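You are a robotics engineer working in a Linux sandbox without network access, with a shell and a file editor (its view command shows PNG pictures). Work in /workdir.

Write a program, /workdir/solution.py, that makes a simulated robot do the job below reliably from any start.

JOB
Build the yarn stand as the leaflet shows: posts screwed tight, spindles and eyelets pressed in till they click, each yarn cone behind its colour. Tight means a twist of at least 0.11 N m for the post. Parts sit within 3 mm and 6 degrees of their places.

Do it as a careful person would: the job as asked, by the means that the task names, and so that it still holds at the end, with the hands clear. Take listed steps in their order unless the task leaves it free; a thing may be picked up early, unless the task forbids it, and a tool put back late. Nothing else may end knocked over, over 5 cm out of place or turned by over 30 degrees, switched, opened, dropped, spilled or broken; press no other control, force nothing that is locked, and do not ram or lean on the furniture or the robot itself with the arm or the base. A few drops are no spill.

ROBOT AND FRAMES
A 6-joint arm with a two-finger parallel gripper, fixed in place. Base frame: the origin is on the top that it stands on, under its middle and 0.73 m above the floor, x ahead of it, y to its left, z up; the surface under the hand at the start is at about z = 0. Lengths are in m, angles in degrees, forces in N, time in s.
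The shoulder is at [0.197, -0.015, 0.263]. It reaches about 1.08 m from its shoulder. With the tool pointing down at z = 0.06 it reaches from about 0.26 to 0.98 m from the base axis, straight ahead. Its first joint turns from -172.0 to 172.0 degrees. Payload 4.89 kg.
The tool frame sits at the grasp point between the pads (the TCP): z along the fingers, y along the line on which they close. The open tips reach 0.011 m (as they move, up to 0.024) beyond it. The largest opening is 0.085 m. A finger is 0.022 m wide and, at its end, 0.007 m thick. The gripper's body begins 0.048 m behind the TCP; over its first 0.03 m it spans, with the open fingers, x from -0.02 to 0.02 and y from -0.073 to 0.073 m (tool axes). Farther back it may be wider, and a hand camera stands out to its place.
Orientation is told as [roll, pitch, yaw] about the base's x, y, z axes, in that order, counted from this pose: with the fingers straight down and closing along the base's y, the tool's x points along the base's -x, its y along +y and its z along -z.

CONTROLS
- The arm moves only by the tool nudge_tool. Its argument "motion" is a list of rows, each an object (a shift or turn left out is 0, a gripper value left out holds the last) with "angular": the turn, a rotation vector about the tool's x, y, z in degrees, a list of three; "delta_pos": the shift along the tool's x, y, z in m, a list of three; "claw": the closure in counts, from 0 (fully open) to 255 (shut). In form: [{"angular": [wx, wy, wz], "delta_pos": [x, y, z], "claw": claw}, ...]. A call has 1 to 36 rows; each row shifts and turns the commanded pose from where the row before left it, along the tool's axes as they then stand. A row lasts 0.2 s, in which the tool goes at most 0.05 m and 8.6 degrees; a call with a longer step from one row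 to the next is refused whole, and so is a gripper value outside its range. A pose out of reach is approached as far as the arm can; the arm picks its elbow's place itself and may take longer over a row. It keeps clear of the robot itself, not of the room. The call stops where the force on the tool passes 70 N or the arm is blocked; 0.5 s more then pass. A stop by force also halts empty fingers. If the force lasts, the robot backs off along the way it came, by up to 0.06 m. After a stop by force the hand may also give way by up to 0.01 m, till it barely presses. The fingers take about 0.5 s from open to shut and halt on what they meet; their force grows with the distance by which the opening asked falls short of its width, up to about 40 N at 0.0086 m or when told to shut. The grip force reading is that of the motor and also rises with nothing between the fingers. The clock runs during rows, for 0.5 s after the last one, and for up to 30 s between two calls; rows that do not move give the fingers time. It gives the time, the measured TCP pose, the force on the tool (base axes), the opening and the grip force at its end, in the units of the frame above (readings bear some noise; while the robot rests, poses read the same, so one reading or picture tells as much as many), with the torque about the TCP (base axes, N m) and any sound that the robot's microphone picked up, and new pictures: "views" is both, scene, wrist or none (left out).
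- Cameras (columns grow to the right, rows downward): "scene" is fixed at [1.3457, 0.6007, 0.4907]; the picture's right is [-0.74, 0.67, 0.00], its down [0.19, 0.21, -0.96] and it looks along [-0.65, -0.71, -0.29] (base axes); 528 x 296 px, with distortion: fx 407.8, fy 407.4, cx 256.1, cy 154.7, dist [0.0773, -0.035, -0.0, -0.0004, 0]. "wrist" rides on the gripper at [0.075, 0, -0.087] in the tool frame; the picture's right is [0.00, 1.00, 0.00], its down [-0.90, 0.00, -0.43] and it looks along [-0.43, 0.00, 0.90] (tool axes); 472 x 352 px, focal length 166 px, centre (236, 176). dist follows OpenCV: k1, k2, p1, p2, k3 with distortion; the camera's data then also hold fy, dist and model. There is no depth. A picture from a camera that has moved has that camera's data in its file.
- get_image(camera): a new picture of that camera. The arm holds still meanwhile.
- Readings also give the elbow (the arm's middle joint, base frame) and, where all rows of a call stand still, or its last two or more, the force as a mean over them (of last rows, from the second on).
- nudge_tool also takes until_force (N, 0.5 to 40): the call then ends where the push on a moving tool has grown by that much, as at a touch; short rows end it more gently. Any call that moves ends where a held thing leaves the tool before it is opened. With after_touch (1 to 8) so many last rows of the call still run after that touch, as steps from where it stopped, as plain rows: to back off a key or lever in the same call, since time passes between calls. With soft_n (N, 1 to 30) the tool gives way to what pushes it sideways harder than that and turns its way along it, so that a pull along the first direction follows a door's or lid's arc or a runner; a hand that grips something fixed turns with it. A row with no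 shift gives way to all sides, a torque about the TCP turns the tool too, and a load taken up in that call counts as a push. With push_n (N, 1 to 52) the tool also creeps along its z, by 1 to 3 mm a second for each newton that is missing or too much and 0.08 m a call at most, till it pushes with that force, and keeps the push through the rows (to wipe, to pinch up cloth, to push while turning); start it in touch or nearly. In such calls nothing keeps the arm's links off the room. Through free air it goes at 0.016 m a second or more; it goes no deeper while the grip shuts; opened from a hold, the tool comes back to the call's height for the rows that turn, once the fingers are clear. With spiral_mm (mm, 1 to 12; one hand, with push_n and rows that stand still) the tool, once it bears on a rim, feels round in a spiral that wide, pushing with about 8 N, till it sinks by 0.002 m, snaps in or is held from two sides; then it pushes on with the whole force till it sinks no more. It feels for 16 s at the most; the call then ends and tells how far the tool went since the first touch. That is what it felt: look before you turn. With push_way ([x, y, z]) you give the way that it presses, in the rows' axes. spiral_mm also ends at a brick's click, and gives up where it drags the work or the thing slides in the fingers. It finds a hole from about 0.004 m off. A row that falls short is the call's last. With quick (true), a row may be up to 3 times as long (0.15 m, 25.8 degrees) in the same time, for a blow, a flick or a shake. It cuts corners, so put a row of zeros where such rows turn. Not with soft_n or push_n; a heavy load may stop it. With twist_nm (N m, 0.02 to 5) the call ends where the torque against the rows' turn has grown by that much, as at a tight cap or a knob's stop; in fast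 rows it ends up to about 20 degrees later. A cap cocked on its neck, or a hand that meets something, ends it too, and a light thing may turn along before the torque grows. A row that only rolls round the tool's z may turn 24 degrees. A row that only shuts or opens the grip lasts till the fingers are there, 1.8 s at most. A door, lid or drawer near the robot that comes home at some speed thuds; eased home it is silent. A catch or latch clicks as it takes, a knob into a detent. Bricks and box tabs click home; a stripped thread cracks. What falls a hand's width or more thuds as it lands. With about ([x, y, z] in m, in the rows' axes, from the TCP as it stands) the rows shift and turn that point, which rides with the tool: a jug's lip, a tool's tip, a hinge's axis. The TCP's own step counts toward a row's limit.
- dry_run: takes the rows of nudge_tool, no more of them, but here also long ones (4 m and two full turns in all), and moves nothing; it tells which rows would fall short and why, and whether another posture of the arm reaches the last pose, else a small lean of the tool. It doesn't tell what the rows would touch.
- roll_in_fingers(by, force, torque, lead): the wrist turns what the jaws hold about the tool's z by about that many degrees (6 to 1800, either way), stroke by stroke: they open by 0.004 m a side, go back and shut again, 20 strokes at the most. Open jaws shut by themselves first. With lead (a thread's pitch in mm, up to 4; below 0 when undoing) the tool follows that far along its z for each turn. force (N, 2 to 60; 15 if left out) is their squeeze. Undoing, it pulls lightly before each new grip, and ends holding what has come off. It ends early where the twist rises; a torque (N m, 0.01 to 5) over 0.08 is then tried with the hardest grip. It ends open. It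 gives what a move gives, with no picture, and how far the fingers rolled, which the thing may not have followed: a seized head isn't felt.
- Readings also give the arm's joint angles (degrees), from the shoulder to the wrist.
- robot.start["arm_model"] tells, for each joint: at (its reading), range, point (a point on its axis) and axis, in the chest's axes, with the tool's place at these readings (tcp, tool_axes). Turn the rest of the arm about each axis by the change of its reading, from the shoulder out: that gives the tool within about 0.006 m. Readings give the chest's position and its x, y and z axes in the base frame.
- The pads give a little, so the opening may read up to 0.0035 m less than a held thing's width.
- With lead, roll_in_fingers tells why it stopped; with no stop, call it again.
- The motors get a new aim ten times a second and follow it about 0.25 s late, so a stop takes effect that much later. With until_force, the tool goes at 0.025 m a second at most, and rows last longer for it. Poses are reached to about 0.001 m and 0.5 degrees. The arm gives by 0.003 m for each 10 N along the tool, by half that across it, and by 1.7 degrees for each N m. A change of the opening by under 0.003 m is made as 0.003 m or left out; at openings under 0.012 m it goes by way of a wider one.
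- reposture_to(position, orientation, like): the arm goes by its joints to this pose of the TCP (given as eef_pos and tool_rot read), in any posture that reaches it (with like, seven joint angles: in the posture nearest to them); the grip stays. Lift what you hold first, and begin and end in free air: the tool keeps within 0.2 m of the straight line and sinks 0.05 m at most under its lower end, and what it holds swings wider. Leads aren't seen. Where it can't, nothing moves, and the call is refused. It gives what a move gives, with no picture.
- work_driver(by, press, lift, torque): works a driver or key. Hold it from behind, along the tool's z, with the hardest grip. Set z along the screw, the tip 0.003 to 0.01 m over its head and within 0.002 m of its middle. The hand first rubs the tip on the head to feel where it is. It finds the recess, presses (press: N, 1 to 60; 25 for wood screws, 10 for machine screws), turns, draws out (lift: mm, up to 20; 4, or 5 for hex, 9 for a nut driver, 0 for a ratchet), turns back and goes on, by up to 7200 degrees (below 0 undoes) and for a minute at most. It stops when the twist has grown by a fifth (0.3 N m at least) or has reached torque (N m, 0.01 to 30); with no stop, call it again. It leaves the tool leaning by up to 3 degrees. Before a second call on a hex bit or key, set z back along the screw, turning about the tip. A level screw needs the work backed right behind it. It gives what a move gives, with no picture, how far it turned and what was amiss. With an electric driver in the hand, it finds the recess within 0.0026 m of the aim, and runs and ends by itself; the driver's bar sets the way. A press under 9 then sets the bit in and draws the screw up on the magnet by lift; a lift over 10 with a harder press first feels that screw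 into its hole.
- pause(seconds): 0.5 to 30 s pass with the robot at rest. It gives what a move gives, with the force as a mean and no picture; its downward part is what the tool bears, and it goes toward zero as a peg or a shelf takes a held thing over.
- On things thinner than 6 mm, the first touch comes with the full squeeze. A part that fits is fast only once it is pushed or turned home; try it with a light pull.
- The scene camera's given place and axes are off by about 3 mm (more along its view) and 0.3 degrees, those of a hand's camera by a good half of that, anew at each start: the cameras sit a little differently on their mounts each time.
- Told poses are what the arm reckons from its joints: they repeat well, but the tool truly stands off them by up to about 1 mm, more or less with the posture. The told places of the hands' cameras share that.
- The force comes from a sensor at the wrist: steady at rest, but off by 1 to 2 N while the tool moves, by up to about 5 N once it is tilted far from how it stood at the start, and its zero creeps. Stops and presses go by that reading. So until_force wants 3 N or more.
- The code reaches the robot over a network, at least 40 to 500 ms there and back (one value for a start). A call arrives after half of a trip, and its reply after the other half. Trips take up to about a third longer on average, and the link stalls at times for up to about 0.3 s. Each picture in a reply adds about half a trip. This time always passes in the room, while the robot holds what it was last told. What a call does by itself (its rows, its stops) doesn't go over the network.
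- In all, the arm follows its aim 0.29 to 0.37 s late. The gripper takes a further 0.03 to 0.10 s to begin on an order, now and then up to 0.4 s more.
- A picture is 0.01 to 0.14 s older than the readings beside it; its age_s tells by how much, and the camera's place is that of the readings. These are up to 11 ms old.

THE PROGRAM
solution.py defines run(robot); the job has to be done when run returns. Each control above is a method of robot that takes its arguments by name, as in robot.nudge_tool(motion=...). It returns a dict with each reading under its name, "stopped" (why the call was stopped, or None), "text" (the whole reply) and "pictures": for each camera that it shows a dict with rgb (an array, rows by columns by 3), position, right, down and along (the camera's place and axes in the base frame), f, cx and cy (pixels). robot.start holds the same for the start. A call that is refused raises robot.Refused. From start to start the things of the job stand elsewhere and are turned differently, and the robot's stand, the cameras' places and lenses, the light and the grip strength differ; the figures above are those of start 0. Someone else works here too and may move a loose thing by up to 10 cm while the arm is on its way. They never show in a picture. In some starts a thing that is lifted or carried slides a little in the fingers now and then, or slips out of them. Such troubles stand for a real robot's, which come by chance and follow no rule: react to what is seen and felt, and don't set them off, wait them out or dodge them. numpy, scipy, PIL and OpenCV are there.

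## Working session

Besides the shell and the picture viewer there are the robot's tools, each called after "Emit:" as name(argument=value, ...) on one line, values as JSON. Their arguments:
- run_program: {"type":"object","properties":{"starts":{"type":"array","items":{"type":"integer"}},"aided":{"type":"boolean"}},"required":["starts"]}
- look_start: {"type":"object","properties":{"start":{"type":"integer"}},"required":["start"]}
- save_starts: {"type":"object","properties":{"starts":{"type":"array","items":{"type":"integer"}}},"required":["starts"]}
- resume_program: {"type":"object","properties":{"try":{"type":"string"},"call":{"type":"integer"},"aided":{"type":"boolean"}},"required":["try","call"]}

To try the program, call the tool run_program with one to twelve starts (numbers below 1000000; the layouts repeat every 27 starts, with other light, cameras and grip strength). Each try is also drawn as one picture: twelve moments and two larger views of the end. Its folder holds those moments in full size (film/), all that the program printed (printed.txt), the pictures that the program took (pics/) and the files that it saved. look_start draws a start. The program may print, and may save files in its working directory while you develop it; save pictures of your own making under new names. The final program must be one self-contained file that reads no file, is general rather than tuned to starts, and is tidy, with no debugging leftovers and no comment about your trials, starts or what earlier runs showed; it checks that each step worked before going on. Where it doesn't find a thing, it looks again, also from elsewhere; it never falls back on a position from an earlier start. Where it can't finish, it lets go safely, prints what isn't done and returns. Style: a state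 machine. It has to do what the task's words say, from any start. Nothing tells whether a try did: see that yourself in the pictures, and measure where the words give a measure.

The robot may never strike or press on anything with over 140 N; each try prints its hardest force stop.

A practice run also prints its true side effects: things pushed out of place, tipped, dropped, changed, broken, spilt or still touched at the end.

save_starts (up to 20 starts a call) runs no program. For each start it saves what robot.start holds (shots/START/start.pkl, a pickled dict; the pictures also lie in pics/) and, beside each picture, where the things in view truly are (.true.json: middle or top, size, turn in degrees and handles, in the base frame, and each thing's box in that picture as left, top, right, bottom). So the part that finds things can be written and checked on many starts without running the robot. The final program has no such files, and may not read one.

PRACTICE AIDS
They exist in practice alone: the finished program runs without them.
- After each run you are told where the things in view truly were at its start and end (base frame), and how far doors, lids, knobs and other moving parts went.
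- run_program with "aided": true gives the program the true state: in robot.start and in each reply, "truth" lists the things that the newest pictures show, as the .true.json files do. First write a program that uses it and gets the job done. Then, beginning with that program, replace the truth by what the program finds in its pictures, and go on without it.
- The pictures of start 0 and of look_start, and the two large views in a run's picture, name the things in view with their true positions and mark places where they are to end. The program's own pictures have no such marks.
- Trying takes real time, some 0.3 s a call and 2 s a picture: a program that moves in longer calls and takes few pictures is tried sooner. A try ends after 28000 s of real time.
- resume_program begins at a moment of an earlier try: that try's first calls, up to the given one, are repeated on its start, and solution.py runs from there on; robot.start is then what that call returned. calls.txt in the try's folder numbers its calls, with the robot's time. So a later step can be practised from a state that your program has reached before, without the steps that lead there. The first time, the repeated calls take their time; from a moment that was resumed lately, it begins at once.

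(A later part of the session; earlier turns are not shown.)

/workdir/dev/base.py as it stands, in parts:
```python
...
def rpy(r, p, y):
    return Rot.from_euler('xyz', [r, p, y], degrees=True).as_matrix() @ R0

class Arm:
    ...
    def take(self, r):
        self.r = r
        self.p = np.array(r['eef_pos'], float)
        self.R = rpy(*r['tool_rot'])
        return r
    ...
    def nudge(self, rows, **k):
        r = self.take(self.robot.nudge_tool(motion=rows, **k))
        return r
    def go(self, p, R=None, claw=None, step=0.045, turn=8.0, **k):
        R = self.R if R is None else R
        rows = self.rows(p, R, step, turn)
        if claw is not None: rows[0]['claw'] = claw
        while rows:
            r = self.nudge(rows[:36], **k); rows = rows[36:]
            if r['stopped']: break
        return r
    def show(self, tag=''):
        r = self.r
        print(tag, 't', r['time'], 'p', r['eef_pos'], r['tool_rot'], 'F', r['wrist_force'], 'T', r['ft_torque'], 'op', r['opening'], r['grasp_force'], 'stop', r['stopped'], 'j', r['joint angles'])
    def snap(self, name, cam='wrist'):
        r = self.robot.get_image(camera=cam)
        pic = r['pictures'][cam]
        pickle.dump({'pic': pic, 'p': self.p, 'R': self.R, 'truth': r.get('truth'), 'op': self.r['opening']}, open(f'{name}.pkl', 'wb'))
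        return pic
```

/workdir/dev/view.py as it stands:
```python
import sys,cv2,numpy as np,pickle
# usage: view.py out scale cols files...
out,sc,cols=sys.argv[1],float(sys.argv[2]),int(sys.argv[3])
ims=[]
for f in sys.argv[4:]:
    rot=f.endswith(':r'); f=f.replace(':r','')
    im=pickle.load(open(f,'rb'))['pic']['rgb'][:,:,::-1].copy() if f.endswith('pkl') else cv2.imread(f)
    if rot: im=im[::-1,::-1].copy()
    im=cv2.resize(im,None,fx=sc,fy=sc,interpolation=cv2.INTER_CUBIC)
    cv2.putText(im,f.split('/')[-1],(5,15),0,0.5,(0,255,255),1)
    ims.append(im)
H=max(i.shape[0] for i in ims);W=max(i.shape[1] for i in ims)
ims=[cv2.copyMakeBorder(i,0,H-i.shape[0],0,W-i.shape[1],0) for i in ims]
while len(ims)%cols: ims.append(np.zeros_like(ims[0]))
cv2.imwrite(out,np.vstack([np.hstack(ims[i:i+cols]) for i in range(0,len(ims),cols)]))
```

View /workdir/dev/v.png

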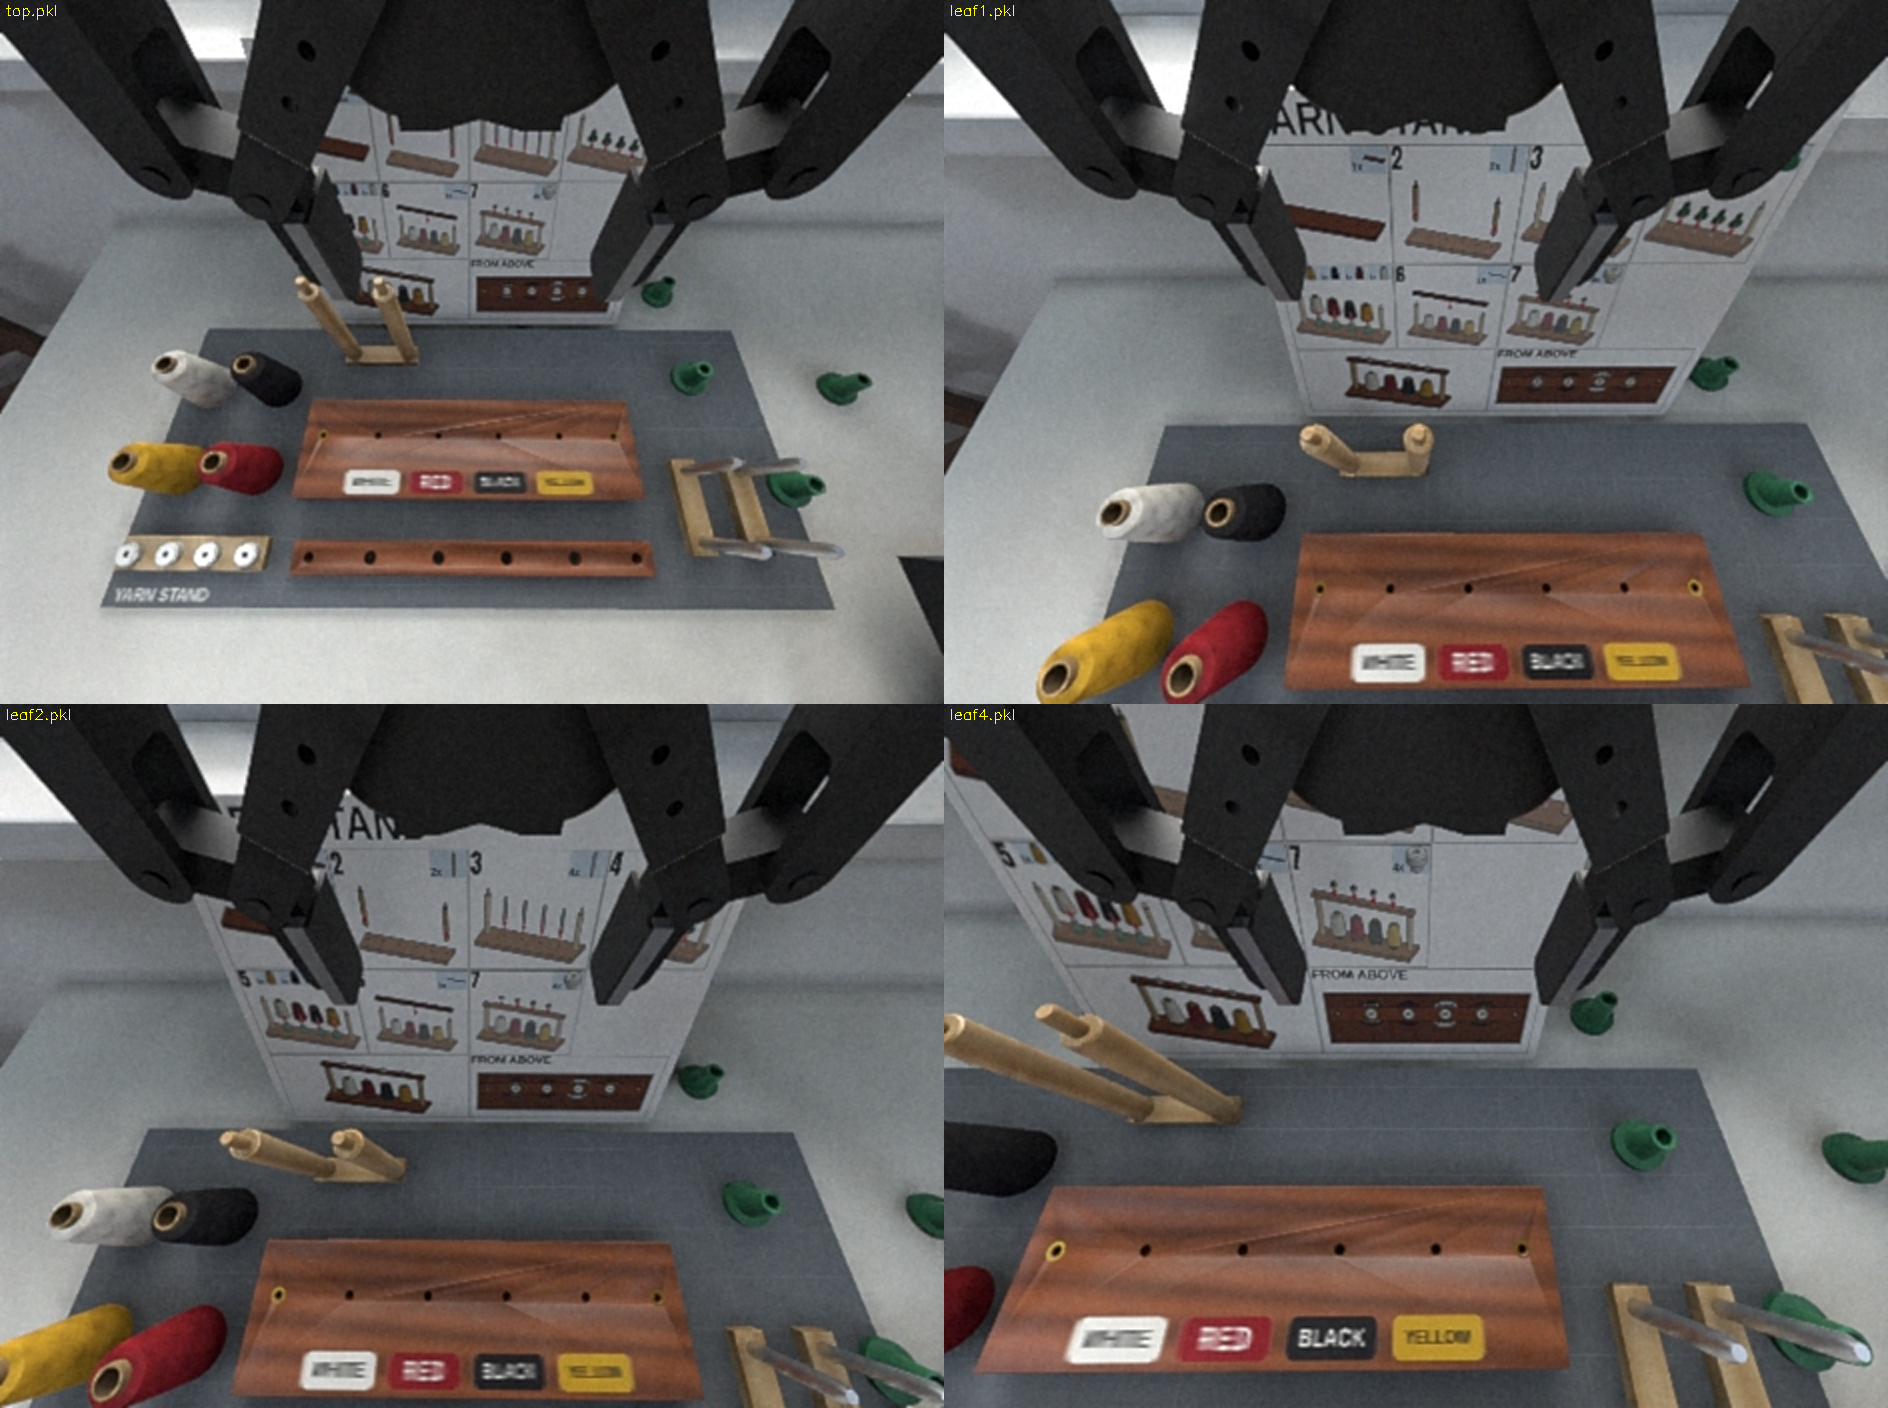

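View /workdir/dev/v2.png

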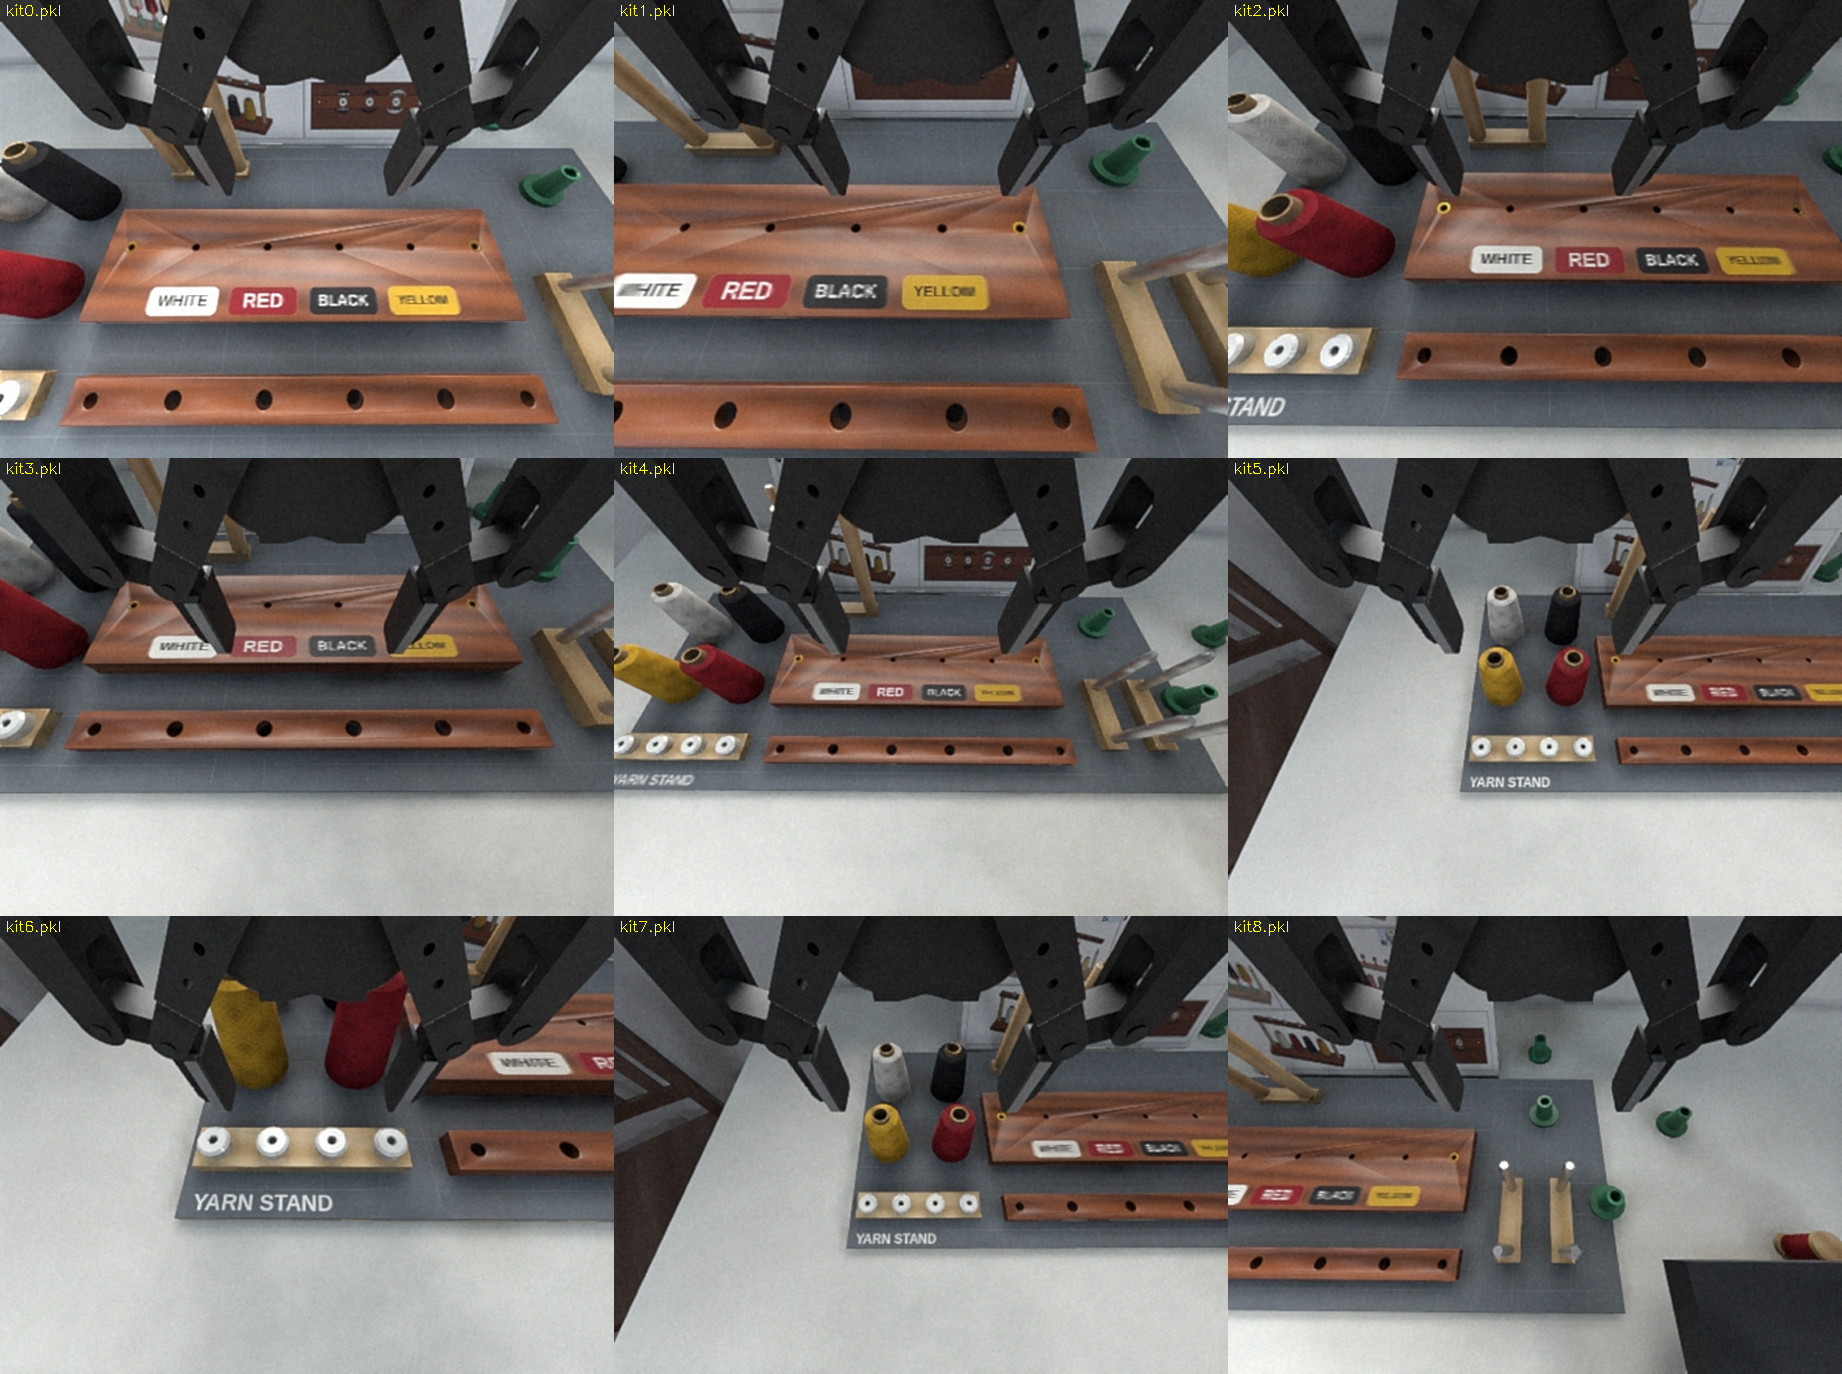

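```bash
cd /workdir; cat > dev/geo.py <<'E'
import numpy as np, cv2, pickle
def load(f): return pickle.load(open(f,'rb'))
def axes(pic): return np.array([pic['right'],pic['down'],pic['along']],float)
def proj(pic,P):
    q=(np.asarray(P,float)-pic['position'])@axes(pic).T
    x,y=q[...,0]/q[...,2],q[...,1]/q[...,2]
    if 'dist' in pic:
        k1,k2,p1,p2,k3=pic['dist']; r2=x*x+y*y; s=1+k1*r2+k2*r2**2+k3*r2**3
        x,y=x*s+2*p1*x*y+p2*(r2+2*x*x), y*s+p1*(r2+2*y*y)+2*p2*x*y
    return np.stack([pic['f']*x+pic['cx'],pic.get('fy',pic['f'])*y+pic['cy']],-1)
def ray(pic,uv):
    d=np.array([(uv[0]-pic['cx'])/pic['f'],(uv[1]-pic['cy'])/pic['f'],1.0])@axes(pic)
    return d/np.linalg.norm(d)
def onz(pic,uv,z):
    d=ray(pic,uv); return pic['position']+d*(z-pic['position'][2])/d[2]
def tri(obs):
    A=np.zeros((3,3));b=np.zeros(3)
    for pic,uv in obs:
        d=ray(pic,uv);M=np.eye(3)-np.outer(d,d);A+=M;b+=M@pic['position']
    return np.linalg.solve(A,b)
def plane(pic,o,ex,ey,w,h,res):
    u,v=np.meshgrid(np.arange(int(w/res))*res,np.arange(int(h/res))*res)
    P=np.asarray(o)+u[...,None]*np.asarray(ex)+v[...,None]*np.asarray(ey)
    m=proj(pic,P).astype(np.float32)
    return cv2.remap(pic['rgb'],m[...,0],m[...,1],cv2.INTER_CUBIC)
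E
cat > /tmp/t.py <<'E'
import sys; sys.path.insert(0,'dev')
from geo import *
R='runs/004_start0/'
L=lambda n: load(R+n+'.pkl')['pic']
def uv(x,y,ox,oy): return (471-((x-ox+.5)/2-.5),351-((y-oy+.5)/2-.5))
top,l1,l2,l4=L('top'),L('leaf1'),L('leaf2'),L('leaf4')
print('from above', tri([(top,uv(471,260,0,0)),(l1,uv(1497,350,944,0)),(l2,uv(470,1054,0,704)),(l4,uv(1310,968,944,704))]))
print('7', tri([(top,uv(471,183,0,0)),(l1,uv(1510,265,944,0)),(l2,uv(470,969,0,704)),(l4,uv(1287,843,944,704))]))
print('2', tri([(l1,uv(1391,145,944,0)),(l2,uv(331,850,0,704))]))
print('ins L', tri([(top,uv(323,435,0,0)),(l1,uv(1320,589,944,0)),(l2,uv(278,1295,0,704)),(l4,uv(1055,1251,944,704))]))
print('ins R', tri([(top,uv(613,436,0,0)),(l1,uv(1695,587,944,0)),(l2,uv(657,1297,0,704)),(l4,uv(1523,1249,944,704))]))
print('h1', tri([(top,uv(378,435,0,0)),(l1,uv(1390,588,944,0)),(l2,uv(349,1295,0,704)),(l4,uv(1145,1250,944,704))]))
print('h2', tri([(top,uv(438,435,0,0)),(l1,uv(1468,588,944,0)),(l2,uv(428,1296,0,704)),(l4,uv(1242,1250,944,704))]))
E
python3 /tmp/t.py
```

```text
from above [ 0.53618993 -0.5399693   0.08388407]
7 [ 0.53643672 -0.58471963  0.16056169]
2 [ 0.63654941 -0.63121988  0.23514973]
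ins L [ 0.70604038 -0.32933542  0.02991564]
ins R [ 0.36938526 -0.32889097  0.02674233]
h1 [ 0.64338348 -0.32951646  0.02817474]
h2 [ 0.57334962 -0.32929009  0.02858567]
```

```bash
cd /workdir; cat > dev/e2.py <<'E'
def run(robot):
    a = Arm(robot)
    a.go([0.3, -0.4, 0.36], rpy(0,0,0))
    a.go([0.535, -0.33, 0.36], rpy(0,0,-90))
    Rt = Rot.from_euler('x', -33.5, degrees=True).as_matrix() @ rpy(0,0,-90)
    n = np.array([0,0.857,0.517]); up = np.array([0,-0.517,0.857])
    o = np.array([0.535,-0.585,0.1605])
    for i,(dx,du) in enumerate([(0.15,0.045),(0.05,0.045),(-0.05,0.045),(-0.15,0.045),(0.15,-0.02),(0.05,-0.02),(-0.05,-0.02),(-0.08,-0.07)]):
        cam = o + np.array([dx,0,0]) + up*du + n*0.145
        p = cam - Rt @ np.array([0.075,0,-0.087])
        if i in (4,5): p = p + np.array([0,0,0.025])
        a.go(p, Rt); a.show(); a.snap(f'leaf{i}')
E
cat dev/base.py dev/e2.py > solution.py
```

```text
(no output)
```

Emit:
run_program(starts=[0])

```text
start 0: the program ran to its end; ended at 19 s after 18 calls; force stops 0; side effects: none; picture: runs/005_start0/film.png
truly, at the start (base frame, m): cone holder middle [0.254, -0.407, 0.027], turned -146.0 degrees; yarn cone middle [0.865, -0.392, 0.051], turned -180.0 degrees; cone holder middle [0.058, -0.396, 0.019], turned 51.0 degrees; yarn cone middle [0.78, -0.292, 0.051], turned -180.0 degrees; cone holder middle [0.259, -0.544, 0.019], turned 170.0 degrees; yarn cone middle [0.78, -0.392, 0.051], turned -180.0 degrees; cone holder middle [0.176, -0.277, 0.027], turned 94.0 degrees; yarn cone middle [0.865, -0.292, 0.051], turned -180.0 degrees; guide bar middle [0.535, -0.207, 0.015], turned -180.0 degrees; post middle [0.69, -0.437, 0.095], turned -180.0 degrees; post middle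 [0.62, -0.437, 0.095], turned -180.0 degrees; cone spindle middle [0.295, -0.222, 0.057], turned -180.0 degrees; cone spindle middle [0.295, -0.292, 0.057], turned -180.0 degrees; cone spindle middle [0.235, -0.222, 0.057], turned -180.0 degrees; cone spindle middle [0.235, -0.292, 0.057], turned -180.0 degrees; eyelet middle [0.885, -0.21, 0.02], turned -180.0 degrees
truly, at the end (base frame, m): cone holder middle [0.254, -0.407, 0.027], turned -146.0 degrees; yarn cone middle [0.865, -0.392, 0.051], turned -180.0 degrees; cone holder middle [0.058, -0.396, 0.019], turned 51.0 degrees; yarn cone middle [0.78, -0.292, 0.051], turned -180.0 degrees; cone holder middle [0.259, -0.544, 0.019], turned 170.0 degrees; yarn cone middle [0.78, -0.392, 0.051], turned -180.0 degrees; cone holder middle [0.176, -0.277, 0.027], turned 94.0 degrees; yarn cone middle [0.865, -0.292, 0.051], turned -180.0 degrees; guide bar middle [0.535, -0.207, 0.015], turned -180.0 degrees; post middle [0.69, -0.437, 0.095], turned -180.0 degrees; post middle [0.62, -0.437, 0.095], turned -180.0 degrees; cone spindle middle [0.295, -0.222, 0.057], turned -180.0 degrees; cone spindle middle [0.295, -0.292, 0.057], turned -180.0 degrees; cone spindle middle [0.235, -0.222, 0.057], turned -180.0 degrees; cone spindle middle [0.235, -0.292, 0.057], turned -180.0 degrees; eyelet middle [0.885, -0.21, 0.02], turned -180.0 degrees
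 t 7.7 p [0.6847, -0.5953, 0.2424] [0.0, -33.3, -90.2] F [0.1, 1.4, 1.5] T [-0.06, 0.08, -0.03] op 0.0851 0.2 stop None j [-46.4, 47.4, 0.0, 65.0, 137.8, 112.3, 38.6]
 t 9.2 p [0.5848, -0.5944, 0.243] [0.2, -33.6, -90.0] F [0.7, 0.9, 1.7] T [0.01, 0.18, -0.09] op 0.0851 0.2 stop None j [-52.4, 37.7, 0.0, 83.2, 148.8, 109.6, 32.7]
 t 10.7 p [0.4852, -0.5947, 0.2431] [-0.2, -33.7, -89.7] F [0.6, 1.2, 1.2] T [-0.04, 0.13, -0.07] op 0.0851 0.1 stop None j [-59.6, 30.1, 0.0, 97.1, 157.1, 106.3, 25.7]
 t 12.2 p [0.3847, -0.5946, 0.2431] [-0.2, -33.7, -89.6] F [0.4, 1.0, 1.9] T [0.03, 0.13, -0.08] op 0.0851 0.0 stop None j [-68.6, 23.6, 0.0, 108.2, 163.6, 101.7, 17.8]
 t 14.5 p [0.686, -0.5614, 0.2127] [-0.3, -33.2, -89.9] F [0.0, 1.1, 1.7] T [0.01, 0.05, -0.02] op 0.0851 0.1 stop None j [-44.5, 46.7, 0.0, 70.8, 141.9, 113.2, 40.4]
 t 16.0 p [0.5841, -0.5613, 0.2119] [0.5, -33.5, -90.4] F [1.3, 1.4, 1.7] T [-0.03, 0.22, -0.13] op 0.0851 0.1 stop None j [-50.7, 37.4, 0.0, 89.1, 153.8, 110.2, 34.5]
 t 17.4 p [0.4844, -0.5611, 0.187] [0.3, -33.3, -90.1] F [0.6, 1.1, 1.4] T [-0.02, 0.15, -0.08] op 0.0851 0.1 stop None j [-58.2, 32.3, 0.0, 103.6, 165.3, 106.6, 27.4]
 t 18.7 p [0.4555, -0.5352, 0.145] [-0.2, -33.8, -89.8] F [0.3, 1.2, 1.7] T [0.01, 0.1, -0.04] op 0.0851 0.0 stop None j [-59.1, 33.6, 0.0, 111.3, 174.7, 106.7, 26.3]
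```

```bash
cd /workdir; cat > /tmp/t.py <<'E'
import sys; sys.path.insert(0,'dev')
from geo import *
R='runs/005_start0/'
L=lambda n: load(R+n+'.pkl')['pic']
up=np.array([0,-0.517,0.857]);o=np.array([0.535,-0.585,0.1605])
ims=[]
for i,(dx,du) in enumerate([(0.15,0.045),(0.05,0.045),(-0.05,0.045),(-0.15,0.045),(0.15,-0.045),(0.05,-0.045),(-0.05,-0.045),(-0.1,-0.13)]):
    w=0.12 if i<7 else 0.22
    im=plane(L(f'leaf{i}'),o+np.array([dx+w/2,0,0])+up*(du+0.055*w/0.12),[-1,0,0],-up,w,0.11*w/0.12,w/450)
    ims.append(cv2.resize(im,(450,412))[:,:,::-1])
cv2.imwrite('dev/v.png',cv2.convertScaleAbs(np.vstack([np.hstack(ims[:4]),np.hstack(ims[4:])]),alpha=1.4))
E
python3 /tmp/t.py
```

```text
(no output)
```

View /workdir/dev/v.png

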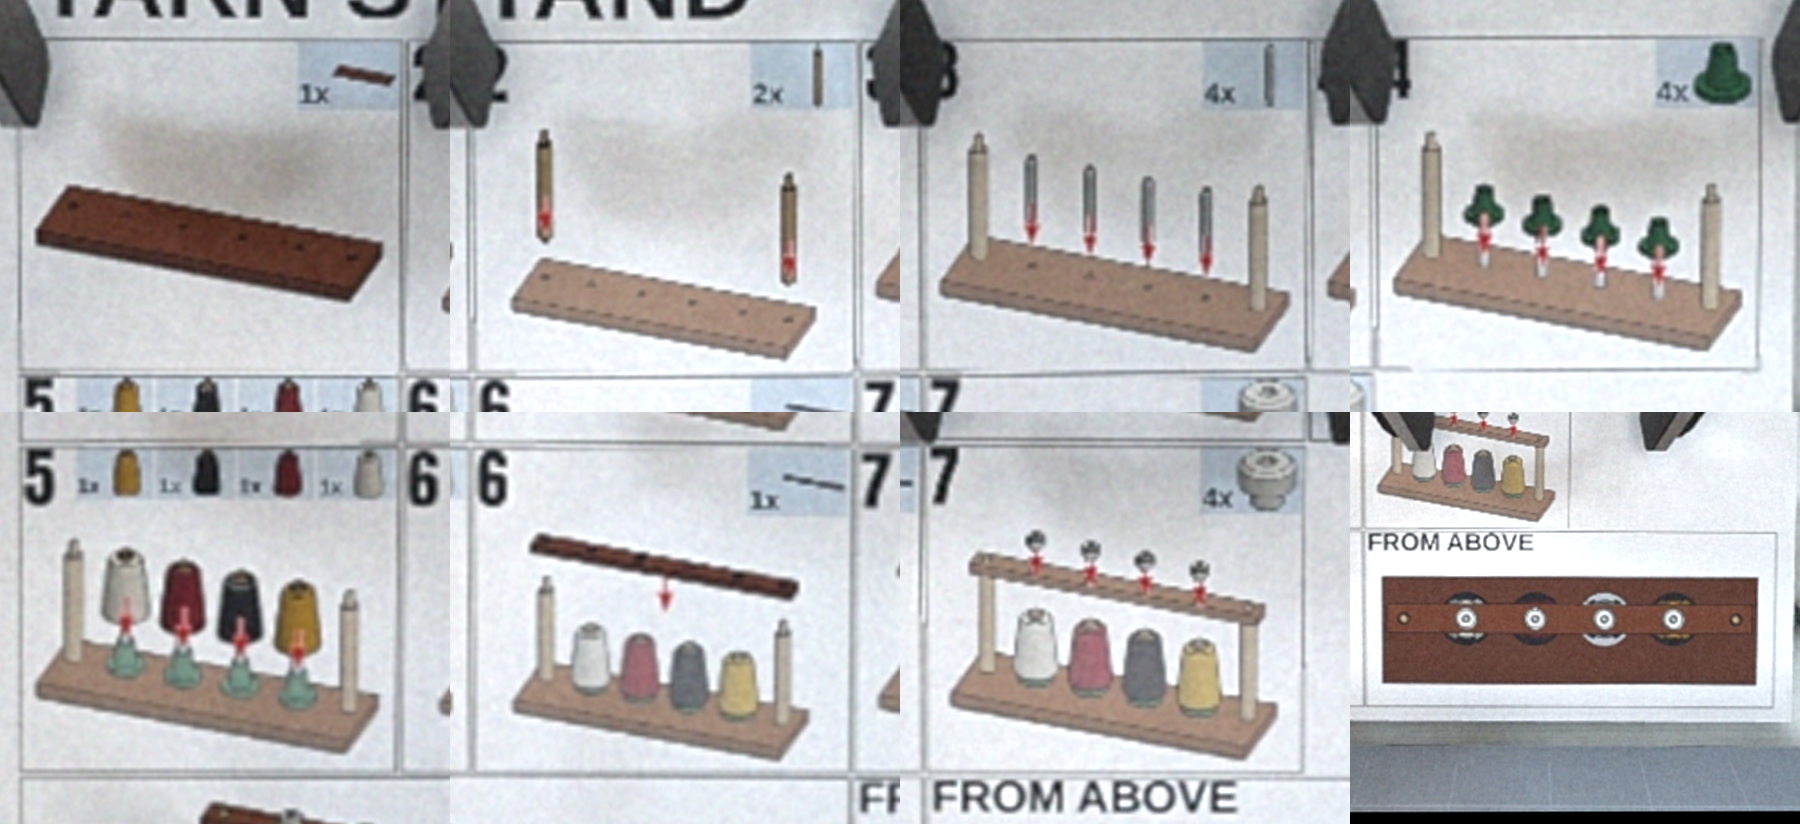

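```bash
cd /workdir
cat > dev/e3.py <<'E'
def run(robot):
    a = Arm(robot)
    a.go([0.3, -0.4, 0.36], rpy(0,0,0))
    a.go([0.535, -0.33, 0.30], rpy(0,0,-90)); a.show('arr')
    a.nudge([{}]); a.show('zero')
    a.nudge([{}]*3); a.show('zero3')
    for i in range(4):
        a.go([0.535, -0.33, 0.30], rpy(0,0,-90)); a.show('corr')
    for i in range(5):
        a.nudge([{'delta_pos':[0.0003,0,0]}]); a.show('x+0.3')
    for i in range(5):
        a.nudge([{'delta_pos':[-0.0003,0,0]}]); a.show('x-0.3')
    for i in range(4):
        a.nudge([{'angular':[0.2,0,0]}]); a.show('rx+0.2')
    for i in range(4):
        a.nudge([{'angular':[-0.2,0,0]}]); a.show('rx-0.2')
    for c in (40,80,120,160,200,230,255,128,0):
        a.nudge([{'claw':c}]); print(c, a.r['time'], a.r['opening'], a.r['grasp_force']); a.snap(f'claw{c}')
    a.go([0.69, -0.437, 0.24], rpy(0,0,-90), claw=110); a.show('above'); a.snap('above')
    a.go([0.69, -0.437, 0.24], rpy(0,0,-90)); a.show('above')
    a.go([0.69, -0.437, 0.165], rpy(0,0,-90), step=0.02); a.show('down'); a.snap('down')
    a.nudge([{'claw':255}]); a.show('grip');a.snap('grip')
    a.go([0.69, -0.437, 0.205], rpy(0,0,-90), step=0.01); a.show('lift');a.snap('lift'); a.snap('lifts','scene')
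    a.go([0.703, -0.329, 0.205], rpy(0,0,-90), step=0.02); a.show('over');a.snap('over'); a.snap('overs','scene')
    a.go([0.703, -0.329, 0.205], rpy(0,0,-90), step=0.02); a.show('over')
    a.go([0.703, -0.329, 0.16], rpy(0,0,-90), step=0.002, until_force=4); a.show('touch');a.snap('touch'); print(a.r['text'])
E
cat dev/base.py dev/e3.py > solution.py
```

```text
(no output)
```

Emit:
run_program(starts=[0])

```text
start 0: the program ran to its end; ended at 54 s after 60 calls; force stops 0; side effects: ys post1 is still touched; picture: runs/006_start0/film.png
truly, at the start (base frame, m): cone holder middle [0.254, -0.407, 0.027], turned -146.0 degrees; yarn cone middle [0.865, -0.392, 0.051], turned -180.0 degrees; cone holder middle [0.058, -0.396, 0.019], turned 51.0 degrees; yarn cone middle [0.78, -0.292, 0.051], turned -180.0 degrees; cone holder middle [0.259, -0.544, 0.019], turned 170.0 degrees; yarn cone middle [0.78, -0.392, 0.051], turned -180.0 degrees; cone holder middle [0.176, -0.277, 0.027], turned 94.0 degrees; yarn cone middle [0.865, -0.292, 0.051], turned -180.0 degrees; guide bar middle [0.535, -0.207, 0.015], turned -180.0 degrees; post middle [0.69, -0.437, 0.095], turned -180.0 degrees; post middle [0.62, -0.437, 0.095], turned -180.0 degrees; cone spindle middle [0.295, -0.222, 0.057], turned -180.0 degrees; cone spindle middle [0.295, -0.292, 0.057], turned -180.0 degrees; cone spindle middle [0.235, -0.222, 0.057], turned -180.0 degrees; cone spindle middle [0.235, -0.292, 0.057], turned -180.0 degrees; eyelet middle [0.885, -0.21, 0.02], turned -180.0 degrees
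truly, at the end (base frame, m): cone holder middle [0.254, -0.407, 0.027], turned -146.0 degrees; yarn cone middle [0.865, -0.392, 0.051], turned 180.0 degrees; cone holder middle [0.058, -0.396, 0.019], turned 51.0 degrees; yarn cone middle [0.78, -0.292, 0.051], turned 180.0 degrees; cone holder middle [0.259, -0.544, 0.019], turned 170.0 degrees; yarn cone middle [0.78, -0.392, 0.051], turned 180.0 degrees; cone holder middle [0.176, -0.277, 0.027], turned 94.0 degrees; yarn cone middle [0.865, -0.292, 0.051], turned 180.0 degrees; guide bar middle [0.535, -0.207, 0.015], turned 180.0 degrees; post middle [0.703, -0.328, 0.114], turned 180.0 degrees; post middle [0.62, -0.437, 0.095], turned 180.0 degrees; cone spindle middle [0.295, -0.222, 0.057], turned 180.0 degrees; cone spindle middle [0.295, -0.292, 0.057], turned 180.0 degrees; cone spindle middle [0.235, -0.222, 0.057], turned 180.0 degrees; cone spindle middle [0.235, -0.292, 0.057], turned 180.0 degrees; eyelet middle [0.885, -0.21, 0.02], turned 180.0 degrees
5, 0.0] op 0.0851 0.0 stop None j [-48.1, 12.8, 0.0, 97.4, 110.5, 90.2, 42.1]
rx-0.2 t 27.4 p [0.5348, -0.3303, 0.2997] [0.0, -0.3, -90.2] F [-0.1, 0.2, 0.1] T [-0.03, -0.01, 0.01] op 0.0851 0.1 stop None j [-48.1, 12.8, 0.0, 97.4, 110.4, 90.2, 42.1]
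40 28.6 0.0719 0.2
80 29.8 0.0581 0.0
120 31.1 0.0451 0.1
160 32.4 0.0319 0.1
200 33.7 0.018 0.1
230 35.2 0.0084 0.0
255 36.5 0.0 28.9
128 38.0 0.0429 0.1
0 39.2 0.0851 0.0
above t 41.1 p [0.6904, -0.4356, 0.2395] [-0.2, 0.4, -89.7] F [-0.3, 0.0, 0.0] T [-0.01, -0.06, 0.0] op 0.0484 0.1 stop None j [-44.7, 40.8, 0.0, 64.3, 104.7, 89.9, 45.0]
above t 42.2 p [0.6898, -0.4381, 0.2401] [0.4, -0.1, -90.3] F [-0.5, 0.2, 0.0] T [-0.05, -0.06, 0.0] op 0.0484 0.0 stop None j [-44.9, 40.5, 0.0, 65.0, 105.8, 89.8, 45.3]
down t 43.7 p [0.69, -0.4366, 0.1655] [-0.1, -0.3, -89.8] F [-0.6, 0.3, 0.6] T [-0.04, -0.09, 0.01] op 0.0484 0.1 stop None j [-44.7, 44.3, 0.0, 69.8, 114.2, 90.3, 45.1]
grip t 45.0 p [0.6902, -0.4369, 0.1651] [-0.1, -0.2, -89.8] F [-0.1, 0.3, 0.8] T [-0.06, -0.01, 0.0] op 0.02 39.2 stop None j [-44.7, 44.3, 0.0, 69.7, 114.1, 90.3, 45.1]
lift t 46.7 p [0.6899, -0.4366, 0.2057] [0.2, 0.1, -90.3] F [-0.1, -0.1, -0.7] T [0.0, -0.01, 0.0] op 0.02 39.3 stop None j [-44.9, 42.0, 0.0, 67.5, 109.6, 89.7, 45.4]
over t 49.0 p [0.7023, -0.3297, 0.2047] [-0.4, -0.1, -89.8] F [-0.2, -0.5, -0.2] T [0.07, -0.04, 0.0] op 0.02 40.1 stop None j [-37.8, 36.4, 0.0, 77.4, 113.5, 90.3, 52.1]
over t 50.2 p [0.7031, -0.3289, 0.205] [0.3, 0.0, -89.8] F [-0.4, -0.1, -0.4] T [0.01, -0.06, -0.01] op 0.02 40.0 stop None j [-37.8, 36.1, 0.0, 77.9, 114.3, 89.8, 52.0]
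touch t 53.5 p [0.7033, -0.3288, 0.1842] [0.3, 0.0, -89.8] F [-0.1, 0.1, 0.8] T [-0.01, 0.02, 0.0] op 0.02 40.1 stop stopped in row 13: the force on the tool changed by as much as was asked; the commanded pose now lies on the row's line, as far along as the tool got j [-37.8, 37.4, 0.0, 79.2, 116.7, 89.8, 52.0]
time: 53.5
eef_pos: [0.7033, -0.3288, 0.1842]
tool_rot: [0.3, 0.0, -89.8]
wrist_force: [-0.1, 0.1, 0.8]
ft_torque: [-0.01, 0.02, 0.0]
opening: 0.02
grasp_force: 40.1
joint angles: [-37.8, 37.4, 0.0, 79.2, 116.7, 89.8, 52.0]
elbow: [0.2681, -0.1528, 0.6011]
joints allow a turn about the tool's z of: [120.0, -220.0]
chest position: [-0.0001, 0.0001, 0.2628]
chest axes: [[1.0, 0.0, 0.0], [0.0, 1.0, 0.0], [0.0, 0.0, 1.0]]
stopped in row 13: the force on the tool changed by as much as was asked; the commanded pose now lies on the row's line, as far along as the tool got
```

```bash
cd /workdir; R=runs/006_start0; head -25 $R/printed.txt | sed 's/F \[.*j / /' ; python3 dev/view.py dev/v.png 1.3 3 $R/{above,down,grip,over,touch,overs}.pkl
```

```text
arr t 5.3 p [0.5352, -0.3291, 0.3001] [0.0, 0.0, -89.8]  [-48.1, 12.8, 0.0, 97.4, 110.2, 90.0, 41.6]
zero t 6.2 p [0.5348, -0.3291, 0.3001] [0.2, 0.2, -89.7]  [-48.3, 12.7, 0.0, 97.5, 110.3, 89.7, 41.5]
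zero3 t 7.5 p [0.5348, -0.3291, 0.3] [0.2, 0.2, -89.7]  [-48.3, 12.7, 0.0, 97.5, 110.2, 89.7, 41.5]
corr t 8.4 p [0.5348, -0.3303, 0.2999] [-0.1, -0.2, -90.2]  [-48.1, 12.9, 0.0, 97.3, 110.3, 90.2, 42.1]
corr t 9.3 p [0.5353, -0.3296, 0.3] [-0.1, -0.2, -90.2]  [-48.0, 12.9, 0.0, 97.3, 110.3, 90.2, 42.2]
corr t 10.3 p [0.5349, -0.3301, 0.2998] [-0.1, 0.5, -89.7]  [-48.3, 13.1, 0.0, 96.9, 109.5, 89.8, 41.4]
corr t 11.2 p [0.5349, -0.3303, 0.2999] [0.0, -0.3, -90.2]  [-48.1, 12.8, 0.0, 97.4, 110.5, 90.2, 42.1]
x+0.3 t 12.1 p [0.535, -0.33, 0.2998] [0.0, -0.3, -90.2]  [-48.1, 12.8, 0.0, 97.4, 110.4, 90.2, 42.1]
x+0.3 t 13.0 p [0.535, -0.33, 0.2998] [0.0, -0.3, -90.2]  [-48.1, 12.8, 0.0, 97.4, 110.4, 90.2, 42.1]
x+0.3 t 13.9 p [0.5349, -0.3286, 0.3] [0.0, -0.3, -90.2]  [-48.0, 12.7, 0.0, 97.6, 110.5, 90.2, 42.2]
x+0.3 t 14.8 p [0.5349, -0.3286, 0.3] [0.0, -0.3, -90.2]  [-48.0, 12.7, 0.0, 97.6, 110.5, 90.2, 42.2]
x+0.3 t 15.7 p [0.5349, -0.3286, 0.3] [0.0, -0.3, -90.2]  [-48.0, 12.7, 0.0, 97.6, 110.5, 90.2, 42.2]
x-0.3 t 16.6 p [0.5349, -0.3286, 0.3] [0.0, -0.3, -90.2]  [-48.0, 12.7, 0.0, 97.6, 110.5, 90.2, 42.2]
x-0.3 t 17.5 p [0.5349, -0.3286, 0.3] [0.0, -0.3, -90.2]  [-48.0, 12.7, 0.0, 97.6, 110.5, 90.2, 42.2]
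x-0.3 t 18.4 p [0.5349, -0.3286, 0.3] [0.0, -0.3, -90.2]  [-48.0, 12.7, 0.0, 97.6, 110.5, 90.2, 42.2]
x-0.3 t 19.3 p [0.5349, -0.3304, 0.2998] [0.0, -0.3, -90.2]  [-48.1, 12.8, 0.0, 97.4, 110.4, 90.2, 42.1]
x-0.3 t 20.2 p [0.5349, -0.3304, 0.2997] [0.0, -0.3, -90.2]  [-48.1, 12.8, 0.0, 97.4, 110.4, 90.2, 42.1]
rx+0.2 t 21.1 p [0.5349, -0.3303, 0.2998] [0.0, -0.3, -90.2]  [-48.1, 12.8, 0.0, 97.4, 110.4, 90.2, 42.1]
rx+0.2 t 22.0 p [0.5349, -0.3304, 0.2998] [0.0, -0.3, -90.2]  [-48.1, 12.8, 0.0, 97.4, 110.4, 90.2, 42.1]
rx+0.2 t 22.9 p [0.5349, -0.3303, 0.2997] [-0.4, 0.1, -90.2]  [-48.1, 13.1, 0.0, 97.0, 109.7, 90.3, 42.1]
rx+0.2 t 23.8 p [0.5349, -0.3304, 0.2997] [-0.8, -0.3, -90.2]  [-47.9, 13.1, 0.0, 96.9, 109.8, 90.8, 42.4]
rx-0.2 t 24.7 p [0.535, -0.3303, 0.2997] [-0.8, -0.3, -90.2]  [-47.9, 13.1, 0.0, 96.9, 109.8, 90.8, 42.4]
rx-0.2 t 25.6 p [0.535, -0.3303, 0.2997] [-0.4, 0.1, -90.2]  [-48.1, 13.1, 0.0, 97.0, 109.7, 90.3, 42.1]
rx-0.2 t 26.5 p [0.535, -0.3304, 0.2997] [0.0, -0.3, -90.2]  [-48.1, 12.8, 0.0, 97.4, 110.5, 90.2, 42.1]
rx-0.2 t 27.4 p [0.5348, -0.3303, 0.2997] [0.0, -0.3, -90.2]  [-48.1, 12.8, 0.0, 97.4, 110.4, 90.2, 42.1]
```

View /workdir/dev/v.png

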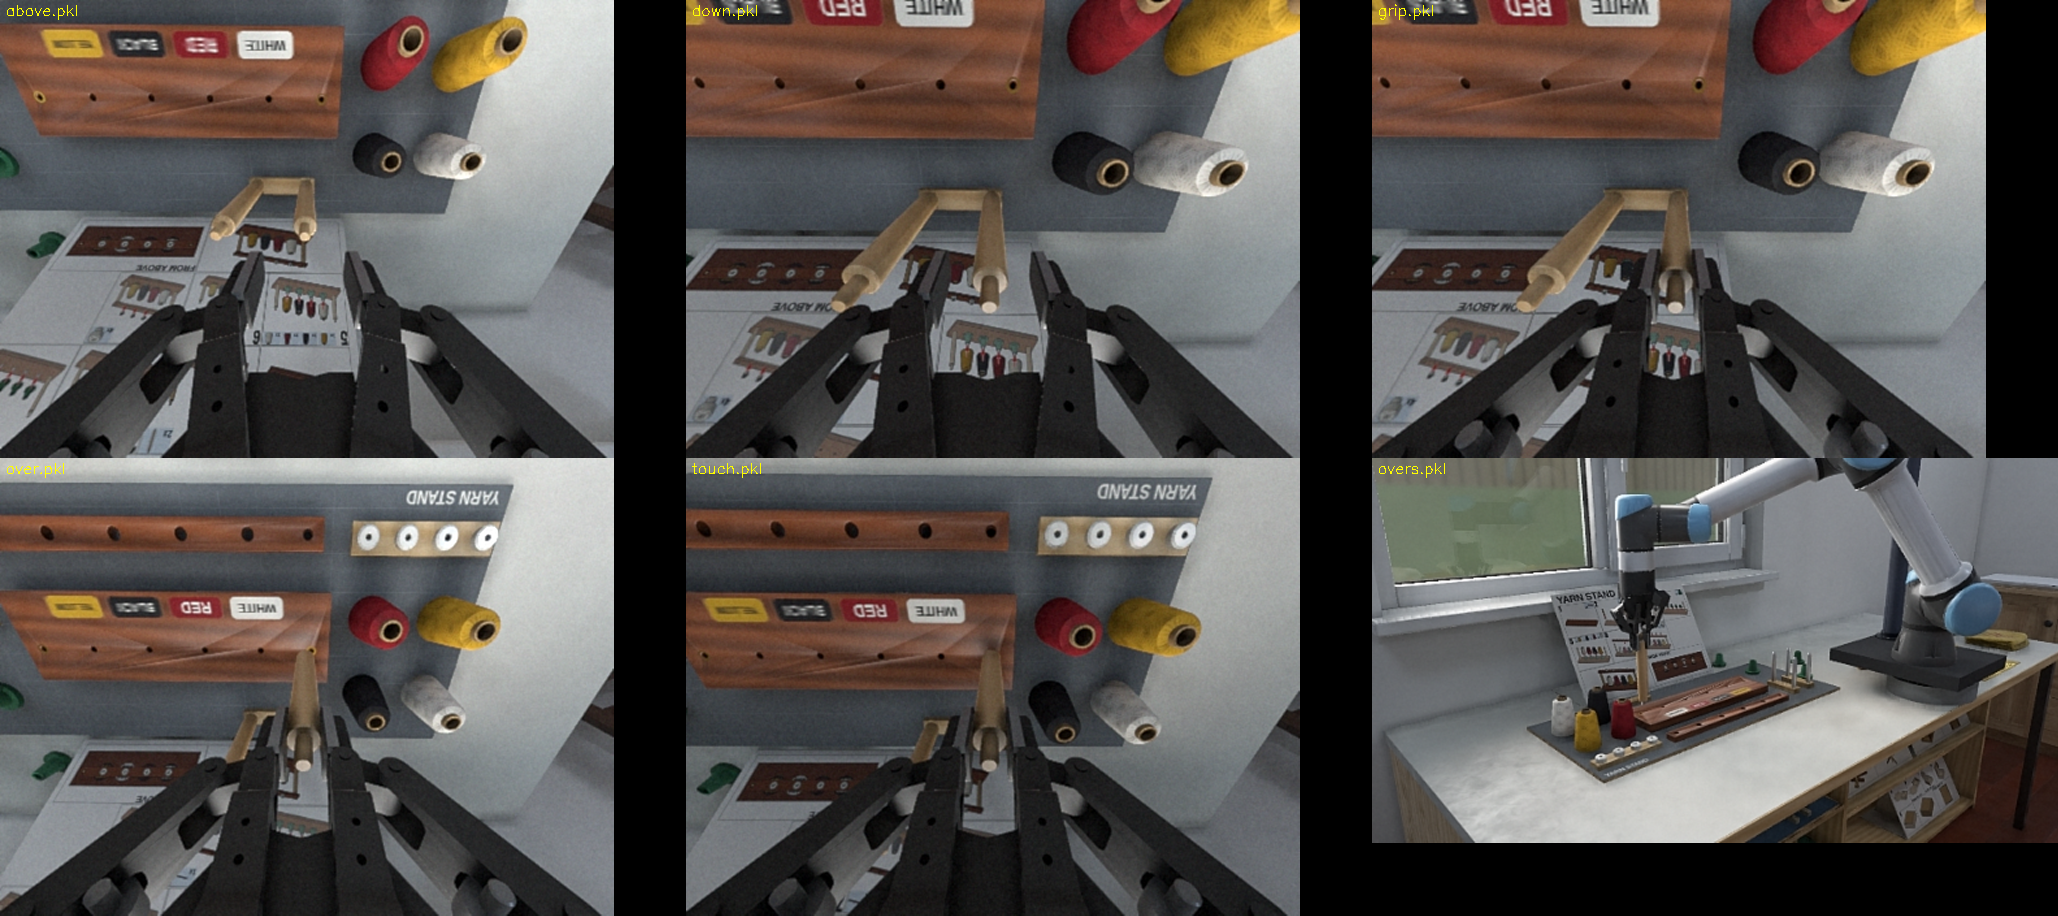

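```bash
cd /workdir
tail -3 runs/006_start0/calls.txt; cat > dev/e4.py <<'E'
def run(robot):
    a = Arm(robot)
    a.show('start')
    r = a.nudge([{}]*3, push_n=8, spiral_mm=4); a.show('spiral'); print(r['text'].split('chest axes')[1][50:]); a.snap('sp')
    for i in range(3):
        r = a.take(robot.roll_in_fingers(by=720, force=20, torque=0.16, lead=1.25)); a.show('roll'); print(r['text'].split('chest axes')[1][50:]); a.snap(f'roll{i}')
E
cat dev/base.py dev/e4.py > solution.py
```

```text
58 50.2 s nudge_tool
59 53.5 s nudge_tool
60 53.6 s get_image
```

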